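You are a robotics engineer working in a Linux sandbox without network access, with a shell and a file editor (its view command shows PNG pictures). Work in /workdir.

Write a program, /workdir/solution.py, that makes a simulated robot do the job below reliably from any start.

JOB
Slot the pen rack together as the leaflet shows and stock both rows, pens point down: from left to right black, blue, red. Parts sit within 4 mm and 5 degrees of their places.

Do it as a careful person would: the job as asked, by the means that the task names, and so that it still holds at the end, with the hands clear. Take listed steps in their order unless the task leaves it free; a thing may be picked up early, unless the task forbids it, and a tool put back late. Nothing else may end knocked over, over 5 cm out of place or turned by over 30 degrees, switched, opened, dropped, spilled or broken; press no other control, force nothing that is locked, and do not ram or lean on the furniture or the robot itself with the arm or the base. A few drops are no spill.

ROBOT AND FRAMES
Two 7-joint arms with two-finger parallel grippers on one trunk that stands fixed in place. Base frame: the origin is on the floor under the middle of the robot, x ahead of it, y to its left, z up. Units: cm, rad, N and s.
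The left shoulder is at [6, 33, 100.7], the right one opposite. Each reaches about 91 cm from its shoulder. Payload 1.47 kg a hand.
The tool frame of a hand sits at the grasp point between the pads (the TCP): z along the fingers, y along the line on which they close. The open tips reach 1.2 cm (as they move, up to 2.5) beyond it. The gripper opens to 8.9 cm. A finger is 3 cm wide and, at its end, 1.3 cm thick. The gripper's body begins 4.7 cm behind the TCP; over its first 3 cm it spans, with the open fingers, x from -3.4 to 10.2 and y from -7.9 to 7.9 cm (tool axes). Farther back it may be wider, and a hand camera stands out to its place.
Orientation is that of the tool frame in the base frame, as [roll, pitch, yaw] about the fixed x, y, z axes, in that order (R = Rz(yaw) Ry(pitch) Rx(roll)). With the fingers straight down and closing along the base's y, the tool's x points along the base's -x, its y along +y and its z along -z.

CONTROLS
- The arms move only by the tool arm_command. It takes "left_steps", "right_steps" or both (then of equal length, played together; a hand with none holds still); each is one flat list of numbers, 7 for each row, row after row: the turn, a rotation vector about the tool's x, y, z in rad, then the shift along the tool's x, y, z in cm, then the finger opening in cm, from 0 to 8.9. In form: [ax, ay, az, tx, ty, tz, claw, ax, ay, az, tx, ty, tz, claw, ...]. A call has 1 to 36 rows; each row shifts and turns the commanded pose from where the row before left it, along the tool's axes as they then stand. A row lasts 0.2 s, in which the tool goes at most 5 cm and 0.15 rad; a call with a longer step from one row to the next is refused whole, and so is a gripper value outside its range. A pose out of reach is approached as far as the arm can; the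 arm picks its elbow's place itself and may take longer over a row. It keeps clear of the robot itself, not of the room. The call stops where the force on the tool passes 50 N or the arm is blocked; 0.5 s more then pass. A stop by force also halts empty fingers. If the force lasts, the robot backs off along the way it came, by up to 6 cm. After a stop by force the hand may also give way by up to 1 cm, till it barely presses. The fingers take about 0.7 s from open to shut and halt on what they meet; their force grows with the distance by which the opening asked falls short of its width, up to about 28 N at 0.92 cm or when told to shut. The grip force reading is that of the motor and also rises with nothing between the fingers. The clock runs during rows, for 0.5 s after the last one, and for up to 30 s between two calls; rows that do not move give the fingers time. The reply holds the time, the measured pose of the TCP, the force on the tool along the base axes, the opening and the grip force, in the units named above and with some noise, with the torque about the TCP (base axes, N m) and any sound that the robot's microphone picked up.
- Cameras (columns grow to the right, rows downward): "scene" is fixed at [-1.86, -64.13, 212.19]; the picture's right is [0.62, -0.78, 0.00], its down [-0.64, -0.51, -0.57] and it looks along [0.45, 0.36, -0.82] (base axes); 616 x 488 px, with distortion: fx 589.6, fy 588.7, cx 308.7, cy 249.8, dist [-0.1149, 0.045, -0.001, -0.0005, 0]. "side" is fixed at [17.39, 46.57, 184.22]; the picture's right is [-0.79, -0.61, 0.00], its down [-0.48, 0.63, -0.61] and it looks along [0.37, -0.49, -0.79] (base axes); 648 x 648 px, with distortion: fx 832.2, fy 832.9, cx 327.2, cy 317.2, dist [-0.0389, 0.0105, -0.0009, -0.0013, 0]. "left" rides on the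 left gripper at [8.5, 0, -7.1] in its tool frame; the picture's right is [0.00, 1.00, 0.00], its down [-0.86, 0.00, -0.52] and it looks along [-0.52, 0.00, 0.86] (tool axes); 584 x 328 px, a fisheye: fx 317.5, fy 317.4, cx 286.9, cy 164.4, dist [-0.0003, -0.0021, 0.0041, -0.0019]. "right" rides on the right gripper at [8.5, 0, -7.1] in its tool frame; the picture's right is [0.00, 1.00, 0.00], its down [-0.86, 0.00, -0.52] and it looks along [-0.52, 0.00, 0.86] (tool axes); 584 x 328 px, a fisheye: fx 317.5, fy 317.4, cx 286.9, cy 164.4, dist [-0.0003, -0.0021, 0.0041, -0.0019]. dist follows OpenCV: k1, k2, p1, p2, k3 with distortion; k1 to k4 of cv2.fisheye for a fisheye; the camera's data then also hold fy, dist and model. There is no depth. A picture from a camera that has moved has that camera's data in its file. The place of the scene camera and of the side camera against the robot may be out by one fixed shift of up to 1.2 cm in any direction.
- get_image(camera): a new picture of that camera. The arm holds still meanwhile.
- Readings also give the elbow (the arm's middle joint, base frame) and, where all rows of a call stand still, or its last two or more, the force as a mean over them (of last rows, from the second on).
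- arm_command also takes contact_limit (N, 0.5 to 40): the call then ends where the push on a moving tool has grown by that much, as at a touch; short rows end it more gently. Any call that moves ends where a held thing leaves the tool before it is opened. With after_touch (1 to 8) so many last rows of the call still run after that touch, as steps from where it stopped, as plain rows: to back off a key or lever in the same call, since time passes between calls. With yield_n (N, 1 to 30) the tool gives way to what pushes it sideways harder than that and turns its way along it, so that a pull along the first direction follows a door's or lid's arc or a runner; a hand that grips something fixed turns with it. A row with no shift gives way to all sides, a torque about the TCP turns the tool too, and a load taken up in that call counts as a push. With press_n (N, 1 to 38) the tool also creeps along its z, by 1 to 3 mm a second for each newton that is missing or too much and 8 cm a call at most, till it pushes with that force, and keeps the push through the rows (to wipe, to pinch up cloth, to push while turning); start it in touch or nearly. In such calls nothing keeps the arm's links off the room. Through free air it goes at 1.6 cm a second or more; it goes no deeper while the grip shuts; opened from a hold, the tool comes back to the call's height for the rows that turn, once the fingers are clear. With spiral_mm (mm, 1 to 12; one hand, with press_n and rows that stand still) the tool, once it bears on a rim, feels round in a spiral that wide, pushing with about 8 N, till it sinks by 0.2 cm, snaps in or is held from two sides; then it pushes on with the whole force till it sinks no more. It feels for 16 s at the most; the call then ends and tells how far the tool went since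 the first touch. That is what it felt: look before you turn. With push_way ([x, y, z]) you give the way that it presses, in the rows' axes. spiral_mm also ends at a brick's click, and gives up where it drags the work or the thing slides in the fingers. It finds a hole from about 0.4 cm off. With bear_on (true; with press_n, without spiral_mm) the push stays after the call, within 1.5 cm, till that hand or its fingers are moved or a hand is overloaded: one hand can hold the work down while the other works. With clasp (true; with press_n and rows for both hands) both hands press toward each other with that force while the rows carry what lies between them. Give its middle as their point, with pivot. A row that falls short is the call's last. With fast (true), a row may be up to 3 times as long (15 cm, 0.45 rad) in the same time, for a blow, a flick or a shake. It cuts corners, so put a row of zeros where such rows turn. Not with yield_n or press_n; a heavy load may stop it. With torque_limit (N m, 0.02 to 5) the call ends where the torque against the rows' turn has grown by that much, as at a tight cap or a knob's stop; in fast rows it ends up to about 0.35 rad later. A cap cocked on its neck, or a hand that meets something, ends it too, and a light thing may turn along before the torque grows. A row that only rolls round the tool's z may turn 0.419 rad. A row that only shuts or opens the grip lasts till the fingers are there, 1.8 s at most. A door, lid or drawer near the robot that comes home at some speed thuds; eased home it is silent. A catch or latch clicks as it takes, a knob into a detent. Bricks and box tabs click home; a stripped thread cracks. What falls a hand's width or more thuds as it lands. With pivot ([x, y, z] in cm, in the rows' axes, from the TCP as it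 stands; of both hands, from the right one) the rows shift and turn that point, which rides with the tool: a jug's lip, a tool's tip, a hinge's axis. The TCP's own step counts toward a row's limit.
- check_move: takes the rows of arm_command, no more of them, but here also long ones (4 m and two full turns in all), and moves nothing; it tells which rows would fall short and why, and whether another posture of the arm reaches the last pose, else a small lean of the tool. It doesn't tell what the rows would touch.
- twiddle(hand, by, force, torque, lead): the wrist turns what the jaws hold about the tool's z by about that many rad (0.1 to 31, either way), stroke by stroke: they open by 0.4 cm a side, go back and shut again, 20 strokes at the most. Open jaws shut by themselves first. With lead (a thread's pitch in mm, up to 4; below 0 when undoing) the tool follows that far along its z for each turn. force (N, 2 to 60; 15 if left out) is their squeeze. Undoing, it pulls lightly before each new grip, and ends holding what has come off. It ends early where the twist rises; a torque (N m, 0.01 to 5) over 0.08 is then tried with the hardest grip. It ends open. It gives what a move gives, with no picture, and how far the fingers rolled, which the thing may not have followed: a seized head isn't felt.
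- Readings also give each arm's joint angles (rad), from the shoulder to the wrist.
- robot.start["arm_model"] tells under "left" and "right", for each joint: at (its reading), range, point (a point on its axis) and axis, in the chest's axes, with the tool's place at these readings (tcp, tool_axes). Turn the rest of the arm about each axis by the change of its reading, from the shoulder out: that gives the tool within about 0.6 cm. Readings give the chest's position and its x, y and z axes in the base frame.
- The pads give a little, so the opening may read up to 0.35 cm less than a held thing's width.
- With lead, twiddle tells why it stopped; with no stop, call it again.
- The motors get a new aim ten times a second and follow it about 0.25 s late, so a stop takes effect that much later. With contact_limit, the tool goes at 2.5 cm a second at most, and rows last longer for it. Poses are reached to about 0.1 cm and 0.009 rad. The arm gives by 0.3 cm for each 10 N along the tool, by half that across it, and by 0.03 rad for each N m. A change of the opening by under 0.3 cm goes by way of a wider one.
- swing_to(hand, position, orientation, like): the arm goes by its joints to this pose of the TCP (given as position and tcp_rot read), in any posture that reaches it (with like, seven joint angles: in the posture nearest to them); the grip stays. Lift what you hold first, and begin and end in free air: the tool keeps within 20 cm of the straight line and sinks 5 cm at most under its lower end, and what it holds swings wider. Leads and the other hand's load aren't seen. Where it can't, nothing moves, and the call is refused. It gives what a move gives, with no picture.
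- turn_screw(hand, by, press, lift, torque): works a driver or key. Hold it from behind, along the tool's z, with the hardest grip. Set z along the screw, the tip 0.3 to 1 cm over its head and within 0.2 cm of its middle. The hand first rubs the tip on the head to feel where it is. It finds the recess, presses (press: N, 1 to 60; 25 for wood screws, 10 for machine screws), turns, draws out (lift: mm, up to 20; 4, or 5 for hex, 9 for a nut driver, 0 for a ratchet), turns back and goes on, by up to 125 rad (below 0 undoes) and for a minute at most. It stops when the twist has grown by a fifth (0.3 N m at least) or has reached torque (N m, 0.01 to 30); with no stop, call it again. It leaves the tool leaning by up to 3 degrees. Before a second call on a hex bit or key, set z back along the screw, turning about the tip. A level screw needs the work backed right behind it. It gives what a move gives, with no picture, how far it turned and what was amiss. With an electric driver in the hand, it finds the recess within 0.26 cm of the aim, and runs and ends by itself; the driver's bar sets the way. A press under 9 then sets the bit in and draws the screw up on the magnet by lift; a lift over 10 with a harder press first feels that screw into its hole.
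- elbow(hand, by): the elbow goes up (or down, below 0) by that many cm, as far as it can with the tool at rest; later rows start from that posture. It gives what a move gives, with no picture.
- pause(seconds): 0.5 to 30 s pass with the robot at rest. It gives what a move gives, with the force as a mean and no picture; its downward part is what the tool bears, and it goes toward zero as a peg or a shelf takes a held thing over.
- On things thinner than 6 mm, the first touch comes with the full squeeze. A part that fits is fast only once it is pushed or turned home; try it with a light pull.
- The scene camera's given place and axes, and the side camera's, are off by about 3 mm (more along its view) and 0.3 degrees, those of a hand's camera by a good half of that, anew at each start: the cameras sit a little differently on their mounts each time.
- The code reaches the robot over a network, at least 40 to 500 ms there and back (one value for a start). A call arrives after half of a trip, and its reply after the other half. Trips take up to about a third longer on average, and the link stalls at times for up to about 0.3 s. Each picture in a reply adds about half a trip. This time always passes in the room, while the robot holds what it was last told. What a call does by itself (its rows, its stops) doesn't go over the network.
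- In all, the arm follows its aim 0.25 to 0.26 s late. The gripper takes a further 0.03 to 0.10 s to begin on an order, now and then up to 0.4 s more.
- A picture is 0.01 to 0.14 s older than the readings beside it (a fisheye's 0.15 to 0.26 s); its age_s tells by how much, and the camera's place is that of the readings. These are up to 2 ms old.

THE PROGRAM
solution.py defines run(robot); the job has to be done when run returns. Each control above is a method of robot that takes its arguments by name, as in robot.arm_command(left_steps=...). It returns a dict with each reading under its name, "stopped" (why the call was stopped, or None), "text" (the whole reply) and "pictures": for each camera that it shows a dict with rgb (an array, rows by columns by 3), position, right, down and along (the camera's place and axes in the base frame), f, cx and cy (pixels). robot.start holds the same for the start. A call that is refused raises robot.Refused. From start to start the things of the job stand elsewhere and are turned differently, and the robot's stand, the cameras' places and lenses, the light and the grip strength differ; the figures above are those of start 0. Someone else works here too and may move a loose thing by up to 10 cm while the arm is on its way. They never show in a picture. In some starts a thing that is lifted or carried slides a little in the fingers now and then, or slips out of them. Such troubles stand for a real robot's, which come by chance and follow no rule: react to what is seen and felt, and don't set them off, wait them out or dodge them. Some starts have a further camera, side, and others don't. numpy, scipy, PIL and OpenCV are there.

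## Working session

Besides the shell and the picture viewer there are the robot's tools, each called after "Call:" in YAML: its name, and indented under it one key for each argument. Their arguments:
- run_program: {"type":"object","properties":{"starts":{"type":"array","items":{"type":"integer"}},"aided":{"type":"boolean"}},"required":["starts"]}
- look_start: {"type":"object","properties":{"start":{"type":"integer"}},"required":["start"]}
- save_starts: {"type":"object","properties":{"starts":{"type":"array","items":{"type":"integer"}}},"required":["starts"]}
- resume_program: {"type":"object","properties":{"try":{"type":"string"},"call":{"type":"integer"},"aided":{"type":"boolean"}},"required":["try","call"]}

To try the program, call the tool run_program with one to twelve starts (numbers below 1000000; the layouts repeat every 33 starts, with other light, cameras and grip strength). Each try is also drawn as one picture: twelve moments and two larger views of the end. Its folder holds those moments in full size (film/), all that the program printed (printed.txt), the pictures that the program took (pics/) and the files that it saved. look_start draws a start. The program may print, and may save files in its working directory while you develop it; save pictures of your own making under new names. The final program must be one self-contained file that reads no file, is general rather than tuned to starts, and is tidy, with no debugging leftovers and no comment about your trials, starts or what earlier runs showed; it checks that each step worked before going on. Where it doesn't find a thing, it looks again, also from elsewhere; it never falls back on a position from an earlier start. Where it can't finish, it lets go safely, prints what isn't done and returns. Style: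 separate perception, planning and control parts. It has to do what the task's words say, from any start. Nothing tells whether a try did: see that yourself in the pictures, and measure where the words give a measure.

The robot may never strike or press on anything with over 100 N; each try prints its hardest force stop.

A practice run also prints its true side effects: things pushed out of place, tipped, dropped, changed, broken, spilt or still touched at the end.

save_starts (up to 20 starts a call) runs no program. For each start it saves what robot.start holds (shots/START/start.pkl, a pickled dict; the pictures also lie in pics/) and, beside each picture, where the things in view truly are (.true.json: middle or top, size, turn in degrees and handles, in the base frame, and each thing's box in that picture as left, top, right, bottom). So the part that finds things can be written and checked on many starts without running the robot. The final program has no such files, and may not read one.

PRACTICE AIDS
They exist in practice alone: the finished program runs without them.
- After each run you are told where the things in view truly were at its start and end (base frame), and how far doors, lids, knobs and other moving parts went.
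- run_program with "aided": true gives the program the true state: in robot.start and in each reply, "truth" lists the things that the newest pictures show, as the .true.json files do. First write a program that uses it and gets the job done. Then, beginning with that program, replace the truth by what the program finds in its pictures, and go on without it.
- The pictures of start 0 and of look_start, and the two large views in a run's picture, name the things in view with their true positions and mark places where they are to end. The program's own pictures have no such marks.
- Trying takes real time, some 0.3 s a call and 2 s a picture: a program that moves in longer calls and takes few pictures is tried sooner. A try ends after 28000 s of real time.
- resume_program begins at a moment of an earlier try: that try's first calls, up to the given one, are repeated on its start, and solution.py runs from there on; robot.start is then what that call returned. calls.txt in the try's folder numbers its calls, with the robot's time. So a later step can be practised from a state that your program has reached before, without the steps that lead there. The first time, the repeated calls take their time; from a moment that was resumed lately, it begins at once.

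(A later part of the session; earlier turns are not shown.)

```bash
cd /workdir; wc -l src/*.py; cat src/00_head.py src/10_geometry.py src/20_shapes.py
```

```text
    26 src/00_head.py
   228 src/10_geometry.py
   224 src/20_shapes.py
   244 src/30_vision.py
   143 src/35_find.py
   129 src/36_strays.py
   220 src/38_scene.py
    96 src/40_body.py
   121 src/45_plan.py
   260 src/46_grasp.py
   141 src/50_control.py
   382 src/60_job.py
  2214 total
"""Assemble the slot-together pen rack and stock it with pens.

Lengths are in cm, forces in N and angles in degrees unless a name says otherwise.
Poses are 4 x 4 matrices in the robot's base frame.
"""

import contextlib
import functools
import itertools
import math

import cv2
import numpy as np
from scipy.ndimage import gaussian_filter, maximum_filter
from scipy.sparse.csgraph import dijkstra
from scipy.spatial.transform import Rotation


class Trouble(Exception):
    """A step did not work; the message says what was seen or felt."""


class Blocked(Trouble):
    """An arm has no way to where it should go; nothing has moved."""


# ======================================================================
# Geometry
# ======================================================================

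X, Y, Z = np.eye(3)
RANDOM = np.random.default_rng(0)


def unit(v):
    v = np.asarray(v, float)
    return v / np.maximum(np.linalg.norm(v, axis=-1, keepdims=True), 1e-12)


def turn(vector):
    """Rotation matrix of a rotation vector."""
    angle = math.sqrt(vector[0] ** 2 + vector[1] ** 2 + vector[2] ** 2)
    if angle < 1e-12:
        return np.eye(3)
    x, y, z = vector[0] / angle, vector[1] / angle, vector[2] / angle
    k = np.array([[0, -z, y], [z, 0, -x], [-y, x, 0]])
    return np.eye(3) + math.sin(angle) * k + (1 - math.cos(angle)) * k @ k


def turn_vector(rotation):
    """Rotation vector of a rotation matrix."""
    skew = np.array([rotation[2, 1] - rotation[1, 2], rotation[0, 2] - rotation[2, 0],
                     rotation[1, 0] - rotation[0, 1]]) / 2
    sine, cosine = math.sqrt(skew @ skew), (np.trace(rotation) - 1) / 2
    if cosine < -0.99:
        return Rotation.from_matrix(rotation).as_rotvec()
    return skew if sine < 1e-9 else skew * math.atan2(sine, cosine) / sine


def pose(rotation=None, position=(0, 0, 0)):
    result = np.eye(4)
    if rotation is not None:
        result[:3, :3] = rotation
    result[:3, 3] = position
    return result


def shift(x=0.0, y=0.0, z=0.0):
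    return pose(None, (x, y, z))


def spin(axis, degrees):
    return pose(turn(np.asarray(axis, float) * math.radians(degrees)))


def inverse(frame):
    return pose(frame[:3, :3].T, -frame[:3, :3].T @ frame[:3, 3])


def squared(frame):
    """The frame with its rounding errors taken out."""
    left, _, right = np.linalg.svd(frame[:3, :3])
    return pose(left @ right, frame[:3, 3])


def moved(frame, offset):
    """The frame shifted along the base axes."""
    return pose(frame[:3, :3], frame[:3, 3] + offset)


def apply(frame, points):
    return np.asarray(points, float) @ frame[:3, :3].T + frame[:3, 3]


def as_frame(twist):
    """Small motion [shift, rotation vector] as a frame."""
    return pose(turn(twist[3:]), twist[:3])


def as_twist(frame):
    return np.concatenate([frame[:3, 3], turn_vector(frame[:3, :3])])


def line(a, b, step, degrees):
    """Poses along the straight way from a to b, both included, at most a step and an angle apart."""
    twist = as_twist(inverse(a) @ b)
    count = max(1, math.ceil(max(np.linalg.norm(twist[:3]) / step, math.degrees(np.linalg.norm(twist[3:])) / degrees)))
    shares = np.linspace(0, 1, count + 1)[:, None]
    rotations = Rotation.from_rotvec(shares * twist[3:]).as_matrix()
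    return a @ frames_from(rotations[..., 0], rotations[..., 2], shares * twist[:3])


def gap_between(a, b):
    """Distance in cm and angle in degrees between two poses."""
    twist = as_twist(inverse(a) @ b)
    return np.array([np.linalg.norm(twist[:3]), math.degrees(np.linalg.norm(twist[3:]))])


def angles_between(first, second):
    """Angles in degrees between each of a stack of poses and each of another."""
    return np.degrees(np.arccos(np.clip((np.einsum("aij,bij->ab", first[:, :3, :3], second[:, :3, :3]) - 1) / 2, -1, 1)))


def heading(vector):
    return math.degrees(math.atan2(vector[1], vector[0]))


def slant(vector):
    """Angle in degrees between a direction and straight up."""
    return math.degrees(math.acos(np.clip(unit(vector)[2], -1, 1)))


def wrap(degrees):
    return (degrees + 180) % 360 - 180


def hand_pose(position, azimuth, tilt=0.0, roll=0.0):
    """Tool pose with the fingers down and the camera side toward the azimuth.

    Tilt swings the fingers toward the camera side, roll swings them along the closing line.
    """
    return shift(*position) @ spin(Z, azimuth) @ spin(X, 180) @ spin(Y, tilt) @ spin(X, roll)


class Boxes:
    """A set of oriented boxes, for hiding edges and for clearance checks."""

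    def __init__(self, frames=(), halves=()):
        self.frames = np.reshape(np.array(frames, float), (-1, 4, 4))
        self.halves = np.reshape(np.array(halves, float), (-1, 3))

    @classmethod
    def spanning(cls, *spans):
        """Axis-aligned boxes, each given as (x0, x1, y0, y1, z0, z1)."""
        spans = np.reshape(np.array(spans, float), (-1, 3, 2))
        return cls([shift(*middle) for middle in spans.mean(2)], abs(spans[..., 1] - spans[..., 0]) / 2)

    @classmethod
    def joined(cls, sets):
        sets = [cls()] + list(sets)
        return cls(np.concatenate([s.frames for s in sets]), np.concatenate([s.halves for s in sets]))

    def placed(self, frame):
        return Boxes(frame @ self.frames, self.halves)

    @property
    def middle(self):
        return np.average(self.frames[:, :3, 3], 0, self.halves.prod(1))

    @property
    def lowest(self):
        return (self.frames[:, 2, 3] - (abs(self.frames[:, 2, :3]) * self.halves).sum(1)).min()

    def local(self, points):
        """Points in each box's axes: boxes by points by 3."""
        return (points[None] - self.frames[:, None, :3, 3]) @ self.frames[:, :3, :3]

    def holds(self, points):
        """Which points lie in a box."""
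        return (abs(self.local(points)) <= self.halves[:, None]).all(2).any(0)

    def hides(self, points, eye, slack=0.04):
        """Which points have a box between them and the eye."""
        if not len(self.frames) or not len(points):
            return np.zeros(len(points), bool)
        start, end = self.local(points), self.local(eye[None])
        halves = self.halves[:, None] - slack
        outside = (abs(end) > halves).any(2)
        way = end - start
        way[abs(way) < 1e-9] = 1e-9
        low, high = (-halves - start) / way, (halves - start) / way
        enter, leave = np.minimum(low, high).max(2), np.maximum(low, high).min(2)
        return ((enter < leave) & (leave > 0) & (enter < 1) & outside).any(0)

    def distances(self, eye, rays):
        """How far each ray from the eye goes before it meets a box; boxes around the eye do not count."""
        result = np.full(rays.shape[:-1], np.inf)
        for frame, half, start in zip(self.frames, self.halves, self.local(eye[None])[:, 0]):
            near = rays @ (frame[:3, 3] - eye) > math.sqrt(start @ start - half @ half) if start @ start > half @ half else result > 0
            way = rays[near] @ frame[:3, :3] + 1e-12
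            enter, leave = ((-half * np.sign(way) - start) / way).max(1), ((half * np.sign(way) - start) / way).min(1)
            result[near] = np.minimum(result[near], np.where((enter < leave) & (enter > 0), enter, np.inf))
        return result

    def grown(self, margin):
        return Boxes(self.frames, self.halves + margin)

    def swept(self, way):
        """The boxes widened to cover a shift."""
        frames = self.frames.copy()
        frames[:, :3, 3] += way / 2
        return Boxes(frames, self.halves + abs(way @ self.frames[:, :3, :3]) / 2)

    def gaps(self, frames, halves, cap=3.5):
        """For boxes given as frames (..., 4, 4) and halves (..., 3): the room to this set, up to cap."""
        shape = frames.shape[:-2]
        frames, halves = frames.reshape(-1, 4, 4), np.broadcast_to(halves, shape + (3,)).reshape(-1, 3)
        result, back = np.full(len(frames), cap), self.frames[:, :3, :3].transpose(0, 2, 1)
        reach = np.linalg.norm(halves, axis=1) + cap
        for first in range(0, len(frames), 400):
            centres = back @ frames[first:first + 400, :3, 3].T - back @ self.frames[:, :3, 3:]
            excess = np.maximum(abs(centres) - self.halves[..., None], 0)
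            mine, near = np.nonzero((excess * excess).sum(1) < reach[first:first + 400] ** 2)
            rotations = np.ascontiguousarray((back[mine] @ frames[first + near, :3, :3]).transpose(1, 2, 0))
            np.minimum.at(result, first + near, separation(rotations, centres[mine, :, near].T, self.halves[mine].T, halves[first + near].T))
        return result.reshape(shape)


def separation(r, t, a, b):
    """Widest gap along a separating axis between pairs of boxes; below 0 they overlap.

    The second box is turned by r and shifted by t against the first, a and b are their halves, and the last axis counts the pairs.
    """
    size, t, a, b = abs(r), np.ascontiguousarray(t)[:, None], np.ascontiguousarray(a)[:, None], np.ascontiguousarray(b)[None]
    faces_a = abs(t) - a - (size * b).sum(1, keepdims=True)
    faces_b = abs((r * t).sum(0, keepdims=True)) - b - (size * a).sum(0, keepdims=True)
    i, j = [1, 2, 0], [2, 0, 1]
    edges = (abs(t[j] * r[i] - t[i] * r[j]) - a[i] * size[j] - a[j] * size[i]
             - b[:, i] * size[:, j] - b[:, j] * size[:, i] - 1e-4) / np.sqrt(1.0001 - r * r)
    return np.maximum(np.maximum(faces_a.max((0, 1)), faces_b.max((0, 1))), edges.max((0, 1)))


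def frames_from(x_axes, z_axes, positions):
    """A stack of poses from stacks of axes and positions."""
    frames = np.zeros((len(positions), 4, 4))
    frames[:, :3] = np.stack([x_axes, np.cross(z_axes, x_axes), z_axes, positions], -1)
    frames[:, 3, 3] = 1
    return frames


def dot(a, b):
    return (a * b).sum(-1, keepdims=True)


# ======================================================================
# The things: their shapes, and where they belong in the rack
# ======================================================================

class Shape:
    """A rigid thing in its own axes: boxes that fill it and samples along its edges.

    Each sample has the direction of its edge, the normals of the broad and of the narrow face
    that meet there, and the way across the narrow face to the edge on its other side.
    """

    def __init__(self, colour, *spans, spacing=0.45):
        self.colour, self.boxes, self.spacing = colour, Boxes.spanning(*spans), spacing
        self.middle = self.boxes.middle if spans else np.zeros(3)
        self.points, self.along, self.broad, self.narrow, self.across = (np.zeros((0, 3)) for _ in range(5))

    def add_edge(self, a, b, broad, narrow, depth):
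        a, b = np.array(a, float), np.array(b, float)
        length = np.linalg.norm(b - a)
        if length < 0.3:
            return
        end = min(0.25, length / 2)
        count = int((length - 2 * end) / self.spacing) + 1
        spots = np.linspace(end, length - end, count) if count > 1 else np.array([length / 2])
        direction = (b - a) / length
        self.points = np.vstack([self.points, a + spots[:, None] * direction])
        for name, value in (("along", direction), ("broad", broad), ("narrow", narrow),
                            ("across", -depth * np.asarray(broad))):
            setattr(self, name, np.vstack([getattr(self, name), np.tile(value, (count, 1))]))

    def add_rim(self, corners, normal, depth, hole=False):
        """A closed outline on a broad face; its walls reach depth behind that face."""
        corners = np.array(corners, float)
        following = np.roll(corners, -1, 0)
        sense = np.sign(np.cross(corners, following).sum(0) @ normal) * (-1 if hole else 1)
        for a, b in zip(corners, following):
            self.add_edge(a, b, normal, sense * np.cross(unit(b - a), normal), depth)

    def add_block(self, x0, x1, y0, y1, z0, z1):
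        """Top rim and upright edges of a block."""
        corners = [(x0, y0, z1), (x1, y0, z1), (x1, y1, z1), (x0, y1, z1)]
        self.add_rim(corners, Z, z1 - z0)
        for x, y, _ in corners:
            self.add_edge((x, y, z0), (x, y, z1), X * np.sign(2 * x - x0 - x1), Y * np.sign(2 * y - y0 - y1), x1 - x0)

    def add_sheet(self, corners, normal, holes=()):
        """Both rims of a flat part and of its holes, and its sharp corners; these are given in its middle plane."""
        corners = np.array(corners, float)
        for side in (normal, -normal):
            self.add_rim(corners + side * SHEET / 2, side, SHEET)
            for hole in holes:
                self.add_rim(np.array(hole) + side * SHEET / 2, side, SHEET, hole=True)
        legs = np.roll(corners, -1, 0) - corners
        axis = normal * np.sign(np.cross(corners, legs).sum(0) @ normal)
        for corner, before, after in zip(corners, np.roll(legs, 1, 0), legs):
            if np.cross(unit(before), unit(after)) @ axis > 0.9:
                self.add_edge(corner - normal * SHEET / 2, corner + normal * SHEET / 2, np.cross(unit(before), axis),
                              np.cross(unit(after), axis), np.linalg.norm(after))

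    def edges(self, eye):
        """Edge samples turned to the eye: points, directions, ways inward, whether they are contours,
        and the way across the narrow face where that face shows."""
        ray = eye - self.points
        broad, narrow = dot(self.broad, ray)[:, 0] > 0, dot(self.narrow, ray)[:, 0] > 0
        shown = broad | narrow
        return [values[shown] for values in (self.points, self.along, -self.broad - self.narrow, broad != narrow,
                                             self.across * narrow[:, None])]


class RoundShape:
    """A turned thing along its z axis, given as (height, radius) pairs, with heights where its colour changes."""

    colour = "any"

    def __init__(self, profile, bands, *spans):
        heights, radii = np.array(profile, float).T
        self.boxes = Boxes.spanning(*spans)
        self.middle = self.boxes.middle
        self.heights = np.arange(heights[0] + 0.3, heights[-1] - 0.2, 0.3)
        self.radii = np.interp(self.heights, heights, radii)
        self.arcs = np.array([(*band, angle) for band in bands for angle in (-0.35, 0, 0.35)]
                             + [(*profile[-1], angle) for angle in np.linspace(1.7, 2 * math.pi - 1.7, 7)])

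    def edges(self, eye):
        near = unit([eye[0], eye[1], 0])
        side = np.cross(Z, near)
        flanks = [self.heights[:, None] * Z + sign * self.radii[:, None] * side for sign in (1, -1)]
        height, radius, angle = self.arcs.T[..., None]
        points = np.vstack(flanks + [height * Z + radius * (np.cos(angle) * near + np.sin(angle) * side)])
        along = np.vstack([np.tile(Z, (2 * len(self.heights), 1)), np.cos(angle) * side - np.sin(angle) * near])
        return points, along, points * [-1, -1, 0], np.ones(len(points), bool), np.zeros_like(points)


def centred(x, y, length, width, z):
    return [(x + sx * length / 2, y + sy * width / 2, z) for sx, sy in ((-1, -1), (1, -1), (1, 1), (-1, 1))]


SHEET = 0.5                                  # thickness of all flat parts
SLAB_TOP, STEP_TOP, GROOVE_FLOOR = 2.0, 5.4, 0.6
GROOVE_Y, GROOVE_LENGTH = 6.61, 13.02
SIDE_LENGTH, SIDE_HEIGHT = 12.9, 12.4
ROW_X = (-3.95, 1.65)                        # front row, back row
SHOULDER_Z = (5.38, 8.8)                     # where the plates rest on a side panel
TAB_LENGTH, TAB_HEIGHT = 1.6, 1.0
COLUMN_Y = (3.6, 0.0, -3.6)                  # left to right, seen from the front
HOLE, POCKET_DEPTH = 1.46, 1.0
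RISER_X, FORK_X, FORK_FLOOR, NOTCH_DEPTH = 3.93, 5.04, 10.24, 2.0
PLATE_WIDTH, PLATE_LENGTH = 3.8, 16.6
HEADER_LENGTH, HEADER_HEIGHT = 17.6, 12.5
PEN_LENGTH = 14.2
COLOURS = ("black", "blue", "red")


def base_shape():
    slab, step = (-7.55, 7.55, -8.5, 8.5, 0, SLAB_TOP), (-0.54, 3.83, -5.8, 5.8, SLAB_TOP, STEP_TOP)
    shape = Shape("white", slab, step)
    shape.add_block(*slab)
    shape.add_block(*step)
    for y in (GROOVE_Y, -GROOVE_Y):
        shape.add_rim(centred(0, y, GROOVE_LENGTH, 0.62, SLAB_TOP), Z, SLAB_TOP - GROOVE_FLOOR, hole=True)
    for (x, z), y in itertools.product(zip(ROW_X, (SLAB_TOP, STEP_TOP)), COLUMN_Y):
        shape.add_rim(centred(x, y, HOLE, HOLE, z), Z, POCKET_DEPTH, hole=True)
    return shape


def side_shape():
    """Origin in the middle of the bottom edge, x toward the fork."""
    end, half, (low, high), top = SIDE_LENGTH / 2, SHEET / 2, SHOULDER_Z, SIDE_HEIGHT
    riser, near, far = RISER_X, FORK_X - 0.3, FORK_X + 0.3
    tabs = [(x - TAB_LENGTH / 2, x + TAB_LENGTH / 2, z, z + TAB_HEIGHT) for x, z in zip(ROW_X, SHOULDER_Z)]
    pieces = [(-end, end, 0, low), (-0.85, end, low, high), (riser, end, high, FORK_FLOOR),
              (riser, near, FORK_FLOOR, top), (far, end, FORK_FLOOR, top)] + tabs
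    shape = Shape("white", *[(x0, x1, -half, half, z0, z1) for x0, x1, z0, z1 in pieces], spacing=0.35)

    def over(x0, x1, z0, z1):
        return [(x0, z0), (x0, z1 - 0.2), (x0 + 0.2, z1), (x1 - 0.2, z1), (x1, z1 - 0.2), (x1, z0)]

    fork = [(near - 0.13, top), (near, top - 0.13), (near, FORK_FLOOR), (far, FORK_FLOOR), (far, top - 0.13), (far + 0.13, top)]
    outline = ([(-end, 0), (-end, low)] + over(*tabs[0]) + [(-1.66, low), (-0.83, high)] + over(*tabs[1])
               + [(riser, high), (riser, top)] + fork + [(end, top), (end, 0)])
    shape.add_sheet([(x, 0, z) for x, z in outline], Y)
    return shape


def plate_shape():
    """Origin in the very middle, y along its length."""
    x, y, z = PLATE_WIDTH / 2, PLATE_LENGTH / 2, SHEET / 2
    shape = Shape("white", (-x, x, -y, y, -z, z), spacing=0.35)
    holes = [centred(0, at, HOLE, HOLE, 0) for at in COLUMN_Y] + [centred(0, at, 1.72, 0.62, 0) for at in (GROOVE_Y, -GROOVE_Y)]
    shape.add_sheet(centred(0, 0, PLATE_WIDTH, PLATE_LENGTH, 0), Z, holes)
    return shape


def header_shape():
    """Origin in the middle of the bottom edge, x toward its back."""
    end, top, half = HEADER_LENGTH / 2, HEADER_HEIGHT, SHEET / 2
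    shape = Shape("white", (-half, half, -end, end, 0, top))
    inner, outer = GROOVE_Y - 0.32, GROOVE_Y + 0.32
    left = [(inner, 0), (inner, NOTCH_DEPTH), (outer, NOTCH_DEPTH), (outer, 0), (end, 0),
            (end, top - 0.7), (end - 0.25, top - 0.25), (end - 0.7, top)]
    shape.add_sheet([(0, y, z) for y, z in left + [(-y, z) for y, z in reversed(left)]], X)
    return shape


def block_shape(depth, width, height):
    span = (-depth / 2, depth / 2, -width / 2, width / 2, 0, height)
    shape = Shape("wood", span)
    shape.add_block(*span)
    return shape


BASE, SIDE, PLATE, HEADER = base_shape(), side_shape(), plate_shape(), header_shape()
HOLDER, PEN_BLOCK = block_shape(12.5, 20.0, 2.0), block_shape(9.0, 12.5, 5.0)
PEN = RoundShape([(0, 0.1), (1.55, 0.45), (2.0, 0.5), (12.9, 0.51), (13.05, 0.3), (PEN_LENGTH, 0.3)],
                 [(1.55, 0.45), (5.05, 0.5), (7.82, 0.5), (13.05, 0.3)],
                 (-0.55, 0.55, -0.55, 0.55, 0, 13.05), (-0.3, 0.3, -0.3, 0.3, 13.05, PEN_LENGTH))
LEAFLET = Shape("white")                     # origin in the middle of its front foot, x toward its back
LEAFLET.boxes = Boxes([spin(Y, 25) @ shift(1, 0, 15)], [(1.5, 21.5, 15.5)])
SPINS = {SIDE: [0], HEADER: [0], PLATE: [0, 180], PEN: range(0, 360, 15)}      # turns about z that leave a part the same


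class Seat:
    """A part's place in the axes of the base, whose x runs from its front to its back.

    Ends are the points of the part that must find their openings, and guides the seats of the parts that have
    these openings (None for the base). Over its place, the part reaches them at the height entry,
    and is clear of the rack at the height clear.
    """

    def __init__(self, name, shape, frame, ends, guides, entry, clear=None, colour=None):
        self.name, self.shape, self.frame, self.ends, self.guides = name, shape, frame, np.array(ends, float), guides
        self.entry, self.clear, self.colour = entry, clear or entry, colour
        self.hover = self.clear + 1.2


def rack_steps():
    """The seats, step by step as in the leaflet."""
    corners, slots = np.outer((1, -1), SIDE_LENGTH / 2 * X), np.outer((1, -1), GROOVE_Y * Y)
    sides = [Seat(f"{name} side panel", SIDE, shift(0, y, GROOVE_FLOOR), corners, [None, None], SLAB_TOP - GROOVE_FLOOR)
             for name, y in (("left", GROOVE_Y), ("right", -GROOVE_Y))]
    plates = [Seat(f"{name} hole plate", PLATE, shift(x, 0, GROOVE_FLOOR + z + SHEET / 2), slots - SHEET / 2 * Z, sides, TAB_HEIGHT)
              for name, x, z in zip(("front", "back"), ROW_X, SHOULDER_Z)]
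    header = Seat("header", HEADER, shift(FORK_X, 0, GROOVE_FLOOR + FORK_FLOOR - NOTCH_DEPTH), slots, sides,
                  NOTCH_DEPTH, NOTCH_DEPTH + SIDE_HEIGHT - FORK_FLOOR)
    pens = [Seat(f"{colour} pen of the {name} row", PEN, shift(x, y, floor), [(0, 0, 0)], [plate],
                 plate.frame[2, 3] + SHEET / 2 - floor, colour=colour)
            for name, x, floor, plate in (("back", ROW_X[1], STEP_TOP - POCKET_DEPTH, plates[1]),
                                          ("front", ROW_X[0], SLAB_TOP - POCKET_DEPTH, plates[0]))
            for colour, y in zip(COLOURS, COLUMN_Y)]
    return [sides, plates, [header], pens[:3], pens[3:]]


STEPS = rack_steps()
SEATS = [seat for step in STEPS for seat in step]

# Places in the axes of the panel holder and of the pen block.
HOLDER_SLOTS = [shift(x, 0, 0.6) for x in (-4.5, 0.0, 4.5)]
BLOCK_HOLES = [shift(x, y, 0.6) for x in (-2.4, 2.4) for y in (4.2, 0.0, -4.2)]
HOLDER_ROOM = Boxes.spanning(*[(x - 0.4, x + 0.4 + lean, -end, end, 2, 13)
                               for x, end, lean in ((-4.5, 6.6, 0), (0, 6.6, 0), (4.5, 8.9, 0.7))])
BLOCK_ROOM = Boxes.joined(PEN.boxes.placed(hole) for hole in BLOCK_HOLES)
REST_HEIGHT = 1.2
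```

```bash
cd /workdir; cat src/30_vision.py
```

```text
# ======================================================================
# Perception: pictures and model fitting
# ======================================================================

LABELS = {"table": 0, "white": 1, "wood": 2}
PIXEL_NOISE = 0.5                            # of one edge sample, allowing for errors that neighbours share
FAINTEST = 6.0                               # the weakest change of colour across a pixel that counts as an edge
SHAPE_NOISE = 0.02                           # how far a real edge may lie from that of its shape
MOUNT_SPREAD = np.array([0.2, 0.2, 0.3, 0.003, 0.003, 0.003])


def camera_pose(picture):
    return squared(pose(np.column_stack([picture["right"], picture["down"], picture["along"]]), picture["position"]))


class Camera:
    """A lens, and how the camera has been found to sit against its given pose."""

    def __init__(self, picture):
        self.focal = np.array([picture["f"], picture.get("fy", picture["f"])])
        self.centre = np.array([picture["cx"], picture["cy"]])
        self.size = np.array(np.shape(picture["rgb"])[1::-1])
        self.fisheye = picture.get("model") == "fisheye"
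        self.dist = np.concatenate([np.ravel(picture.get("dist", [])), np.zeros(5)])
        self.error, self.gains = np.eye(4), None

    def develop(self, rgb):
        """A picture smoothed, and scaled so that the brightest things in the camera's first one are white."""
        image = cv2.GaussianBlur(np.asarray(rgb, np.float32), (0, 0), 0.6)
        if self.gains is None:
            darkest = image.min(2)
            self.gains = 200 / image[darkest >= np.percentile(darkest, 98)].mean(0)
        return image * self.gains

    def project(self, local):
        x, y, z, k = local[..., 0], local[..., 1], local[..., 2], self.dist
        if self.fisheye:
            radius = np.hypot(x, y) + 1e-12
            angle = np.minimum(np.arctan2(radius, z), 1.4)
            a2 = angle * angle
            scale = angle * (1 + a2 * (k[0] + a2 * (k[1] + a2 * (k[2] + a2 * k[3])))) / radius
            u, v = x * scale, y * scale
        else:
            x, y = x / np.maximum(z, 1e-3), y / np.maximum(z, 1e-3)
            r2 = np.minimum(x * x + y * y, 1.0)
            scale = 1 + r2 * (k[0] + r2 * (k[1] + r2 * k[4]))
            u = x * scale + 2 * k[2] * x * y + k[3] * (r2 + 2 * x * x)
            v = y * scale + k[2] * (r2 + 2 * y * y) + 2 * k[3] * x * y
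        return np.stack([u, v], -1) * self.focal + self.centre

    def rays(self):
        """The direction in which each pixel looks."""
        pixels = np.stack(np.meshgrid(*map(np.arange, self.size)), -1)
        spread = (pixels - self.centre) / self.focal
        for _ in range(3):
            angle = np.linalg.norm(spread, axis=2, keepdims=True)
            rays = np.dstack([spread * np.sinc(angle / math.pi), np.cos(angle)])
            spread += (pixels - self.project(rays)) / self.focal
        return rays


class View:
    """A camera at one place, with the robot's parts that block its sight, and the picture if one was taken."""

    def __init__(self, camera, given, blocked, rgb=None):
        self.camera, self.given, self.blocked = camera, given, blocked
        self.image = None if rgb is None else camera.develop(rgb)

    @property
    def pose(self):
        return self.given @ self.camera.error

    def project(self, points):
        frame = self.pose
        return self.camera.project((points - frame[:3, 3]) @ frame[:3, :3])

    def sees(self, points, others):
        """Which points lie in the picture with nothing before them."""
        pixels = self.project(points)
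        result = ((pixels >= 4) & (pixels <= self.camera.size - 5)).all(-1)
        result[result] = ~Boxes.joined([others, self.blocked]).hides(points[result], self.pose[:3, 3])
        return result

    def colours(self, pixels):
        """Colours at pixel positions given in an array of shape (n, m, 2)."""
        return cv2.remap(self.image, pixels.astype(np.float32), None, cv2.INTER_LINEAR, borderMode=cv2.BORDER_REPLICATE)


def label(colours):
    """How much each colour looks like the green table, a white part or wood, from 0 to 1."""
    red, green, blue = np.moveaxis(np.log(colours + 4), -1, 0)
    greenish = np.clip((green - (red + blue) / 2 - 0.05) / 0.08, 0, 1)
    warm, cold = np.clip((red - blue - 0.25) / 0.2, 0, 1), np.clip((blue - red - 0.3) / 0.2, 0, 1)
    bright = np.clip((colours[..., 1] - 45) / 30, 0, 1)
    brown = np.clip((red - green - 0.04) / 0.08, 0, 1) * (red - blue > 0.12)
    wood = np.maximum(warm, brown) * (red - green < 0.75) * np.clip((colours[..., 0] - 25) / 20, 0, 1)
    return np.stack([greenish * (1 - warm) * (1 - cold), (1 - greenish) * (1 - warm) * (1 - cold) * bright, wood], -1)


def tinted(colours, name):
    """Which colours pass for white or for one of the pens' colours."""
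    if name == "white":
        return label(colours)[..., LABELS["white"]]
    red, green, blue = np.moveaxis(colours + 8, -1, 0)
    reddish, bluish = red > 1.75 * green, blue > 1.3 * np.maximum(red, green)
    return {"red": reddish, "blue": bluish & ~reddish, "black": (colours.max(-1) < 57) & ~reddish & ~bluish}[name]


class Outline:
    """The edge samples of a thing that one view can measure, and where the picture really has them.

    Samples that only just peep out from behind something else are left out.
    """

    def __init__(self, view, shape, frame, others, stride=1):
        self.view, self.colour, others = view, shape.colour, others.grown(0.12)
        eye = apply(inverse(frame), view.pose[:3, 3])
        points, along, inward, contour, across = (values[::stride] for values in shape.edges(eye))
        hiding = Boxes.joined([others, shape.boxes.placed(frame)]) if isinstance(shape, Shape) else others
        seen = view.sees(apply(frame, points), hiding)
        points, along, inward, contour, across = (values[seen] for values in (points, along, inward, contour, across))
        pixels, ahead, within, beside = view.project(apply(frame, points + np.stack([0 * along, 0.1 * along, 0.1 * inward, across])))
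        tangent = unit(ahead - pixels)
        normal = tangent[:, ::-1] * [1, -1]
        normal *= np.where(dot(within - pixels, normal) > 0, -1, 1)      # out of the thing
        width = abs(dot(beside - pixels, normal))[:, 0]
        blurred = (width > 0.6) & (width < 4)           # two edges too close to tell apart
        keep = (contour | ~blurred) & (np.linalg.norm(ahead - pixels, axis=1) > 0.25)
        self.points, self.pixels, self.tangent, self.normal = points[keep], pixels[keep], tangent[keep], normal[keep]
        zoom = view.camera.focal[0] / np.linalg.norm(eye - points, axis=1)
        self.weight = (np.where(blurred, 0.15, np.where(contour, 1.0, 0.6)) / (PIXEL_NOISE ** 2 + (SHAPE_NOISE * zoom) ** 2))[keep]
        self.leeway = np.maximum(np.where(blurred, 1.6, 0.9), 2.5 * SHAPE_NOISE * zoom)[keep]
        self.contour, self.found = contour[keep], np.ones(len(self.points), bool)

    def plausible(self, profile):
        """Along each sample's line of colours: where an edge would have the thing on its inner side."""
        if self.colour == "wood":
            redness = np.log((profile[..., 0] + 4) / (profile[..., 1] + 4))
            inner, outer = redness[:, :-10], redness[:, 10:]
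            return np.where(self.contour[:, None], (inner - outer > 0.08) & (inner > -0.08), np.minimum(inner, outer) > 0.05)
        table, white, wood = np.moveaxis(label(profile), -1, 0)
        own, foreign = (white, table + wood + (profile.max(2) < 30)) if self.colour == "white" else (1 - table, 0 * table)
        return ((own[:, 10:] - own[:, :-10]) * self.contour[:, None] < 0.4) & (foreign[:, :-10] < 0.9)

    def search(self, reach):
        """Move each sample to the best edge of its direction within reach pixels."""
        if not len(self.points):
            return self
        steps = np.arange(-reach - 1.5, reach + 1.51, 0.25)
        line = self.pixels[:, None] + steps[:, None] * self.normal[:, None]
        before, middle, after = (self.view.colours(line + k * self.tangent[:, None]) for k in (-1, 0, 1))
        profile = (before + middle + after) / 3
        strength = np.linalg.norm(profile[:, 6:-2] - profile[:, 2:-6], axis=2)
        crosswise = np.linalg.norm(after - before, axis=2)[:, 5:-5] / 2
        inner, steps = strength[:, 1:-1], steps[4:-4]
        peak = (inner >= strength[:, 2:]) & (inner > strength[:, :-2]) & (inner > np.maximum(FAINTEST, 1.8 * crosswise))
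        merit = np.where(peak & self.plausible(profile), np.sqrt(inner) * np.exp(-1.1 * (steps[1:-1] / reach) ** 2), 0)
        rough = steps[merit.argmax(1) + 1]
        mass = np.exp(-0.5 * (steps - rough[:, None]) ** 2) * strength ** 2
        fine = (mass * steps).sum(1) / np.maximum(mass.sum(1), 1e-9)
        self.pixels = self.pixels + (rough + np.clip(1.5 * (fine - rough), -0.4, 0.4))[:, None] * self.normal
        self.found = merit.max(1) > 0
        return self

    def linearise(self, frame):
        """World points, their misses in pixels across the edge, and how these change as the points shift."""
        world = apply(frame, self.points)
        pixels = self.view.project(world + np.vstack([np.zeros(3), 0.01 * np.eye(3)])[:, None])
        return world, dot(pixels[0] - self.pixels, self.normal)[:, 0], dot(pixels[1:] - pixels[0], self.normal)[..., 0].T / 0.01


class Group:
    """Shapes that move as one, each with its pose in the axes of the group."""

    def __init__(self, members):
        self.members = members
        self.boxes = Boxes.joined(shape.boxes.placed(offset) for shape, offset in members)


def outlines_of(view, shape, frame, others):
    """The outline of a shape, or the outlines of a group's members in the axes of the group."""
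    if not isinstance(shape, Group):
        return [Outline(view, shape, frame, others)]
    filled, outlines = [member.boxes.placed(frame @ offset) for member, offset in shape.members], []
    for index, (member, offset) in enumerate(shape.members):
        outlines.append(Outline(view, member, frame @ offset, Boxes.joined([others] + filled[:index] + filled[index + 1:])))
        outlines[-1].points = apply(offset, outlines[-1].points)
    return outlines


def twist_slopes(world, slopes, axes):
    """Slopes against a small motion of the points in the given axes."""
    local = slopes @ axes[:3, :3]
    return np.hstack([local, np.cross(apply(inverse(axes), world), local)])


class Fit:
    """The pose at which the edges of a shape, or of a group, best meet those in the pictures.

    The pose may leave the guess by about the spread: shifts in cm and turns in rad, in the given axes.
    Cameras listed as free have their mounts corrected along with it.
    """

    def __init__(self, shape, guess, views, spread, others=Boxes(), axes=None, reaches=(6, 3, 2), start=None, free=()):
        axes = guess if axes is None else axes
        prior = np.concatenate([spread] + [MOUNT_SPREAD] * len(free)) ** -2.0
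        state = np.concatenate([np.zeros(6) if start is None else start] + [as_twist(camera.error) for camera in free])
        self.frame = axes @ as_frame(state[:6]) @ inverse(axes) @ guess
        for reach in reaches:
            outlines = [outline.search(reach) for view in views for outline in outlines_of(view, shape, self.frame, others)]
            for scale in (reach / 2, reach / 4, max(0.4, reach / 6)):
                self.information, pull, self.misses = np.diag(prior), prior * state, []
                for outline in outlines:
                    world, misses, slopes = outline.linearise(self.frame)
                    rows = np.hstack([twist_slopes(world, slopes, axes @ as_frame(state[:6]))]
                                     + [-twist_slopes(world, slopes, outline.view.pose) * (camera is outline.view.camera)
                                        for camera in free])
                    weights = outline.weight * outline.found / (1 + (misses / scale) ** 2)
                    self.information = self.information + rows.T @ (rows * weights[:, None])
                    pull = pull + rows.T @ (weights * misses)
                    self.misses.append(misses)
                state = state - np.linalg.solve(self.information, pull)
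                self.frame = axes @ as_frame(state[:6]) @ inverse(axes) @ guess
                for index, camera in enumerate(free, 1):
                    camera.error = as_frame(state[6 * index:6 * index + 6])
        self.frame, self.outlines = squared(self.frame), outlines
        self.counts = np.array([len(outline.points) for outline in outlines])
        self.hits = np.array([(outline.found & (abs(misses) < outline.leeway)).sum() for outline, misses in zip(outlines, self.misses)])
        self.support = self.hits.sum() / (self.counts.sum() + 5.0)
        self.evidence = self.hits.sum() - 0.45 * self.counts.sum()


def best_of(fits):
    return max(fits, key=lambda fit: fit.evidence, default=None)


def search_fit(shape, guess, views, spread, others, axes=None, enough=0.8, first=None):
    """A fit from the guess or from a first offset to it; where that is poor, the best of those from around the guess."""
    best = Fit(shape, guess, views, spread, others, axes, start=first)
    loose = spread * (spread > [0.22, 0.22, 0.22, 0.025, 0.025, 0.025])
    for start in (sign * step for step in np.diag(loose) if step.any() for sign in (1, -1)):
        if best.support < enough:
            best = best_of([best, Fit(shape, guess, views, spread, others, axes, reaches=(9, 5, 3, 2), start=start)])
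    return best
```

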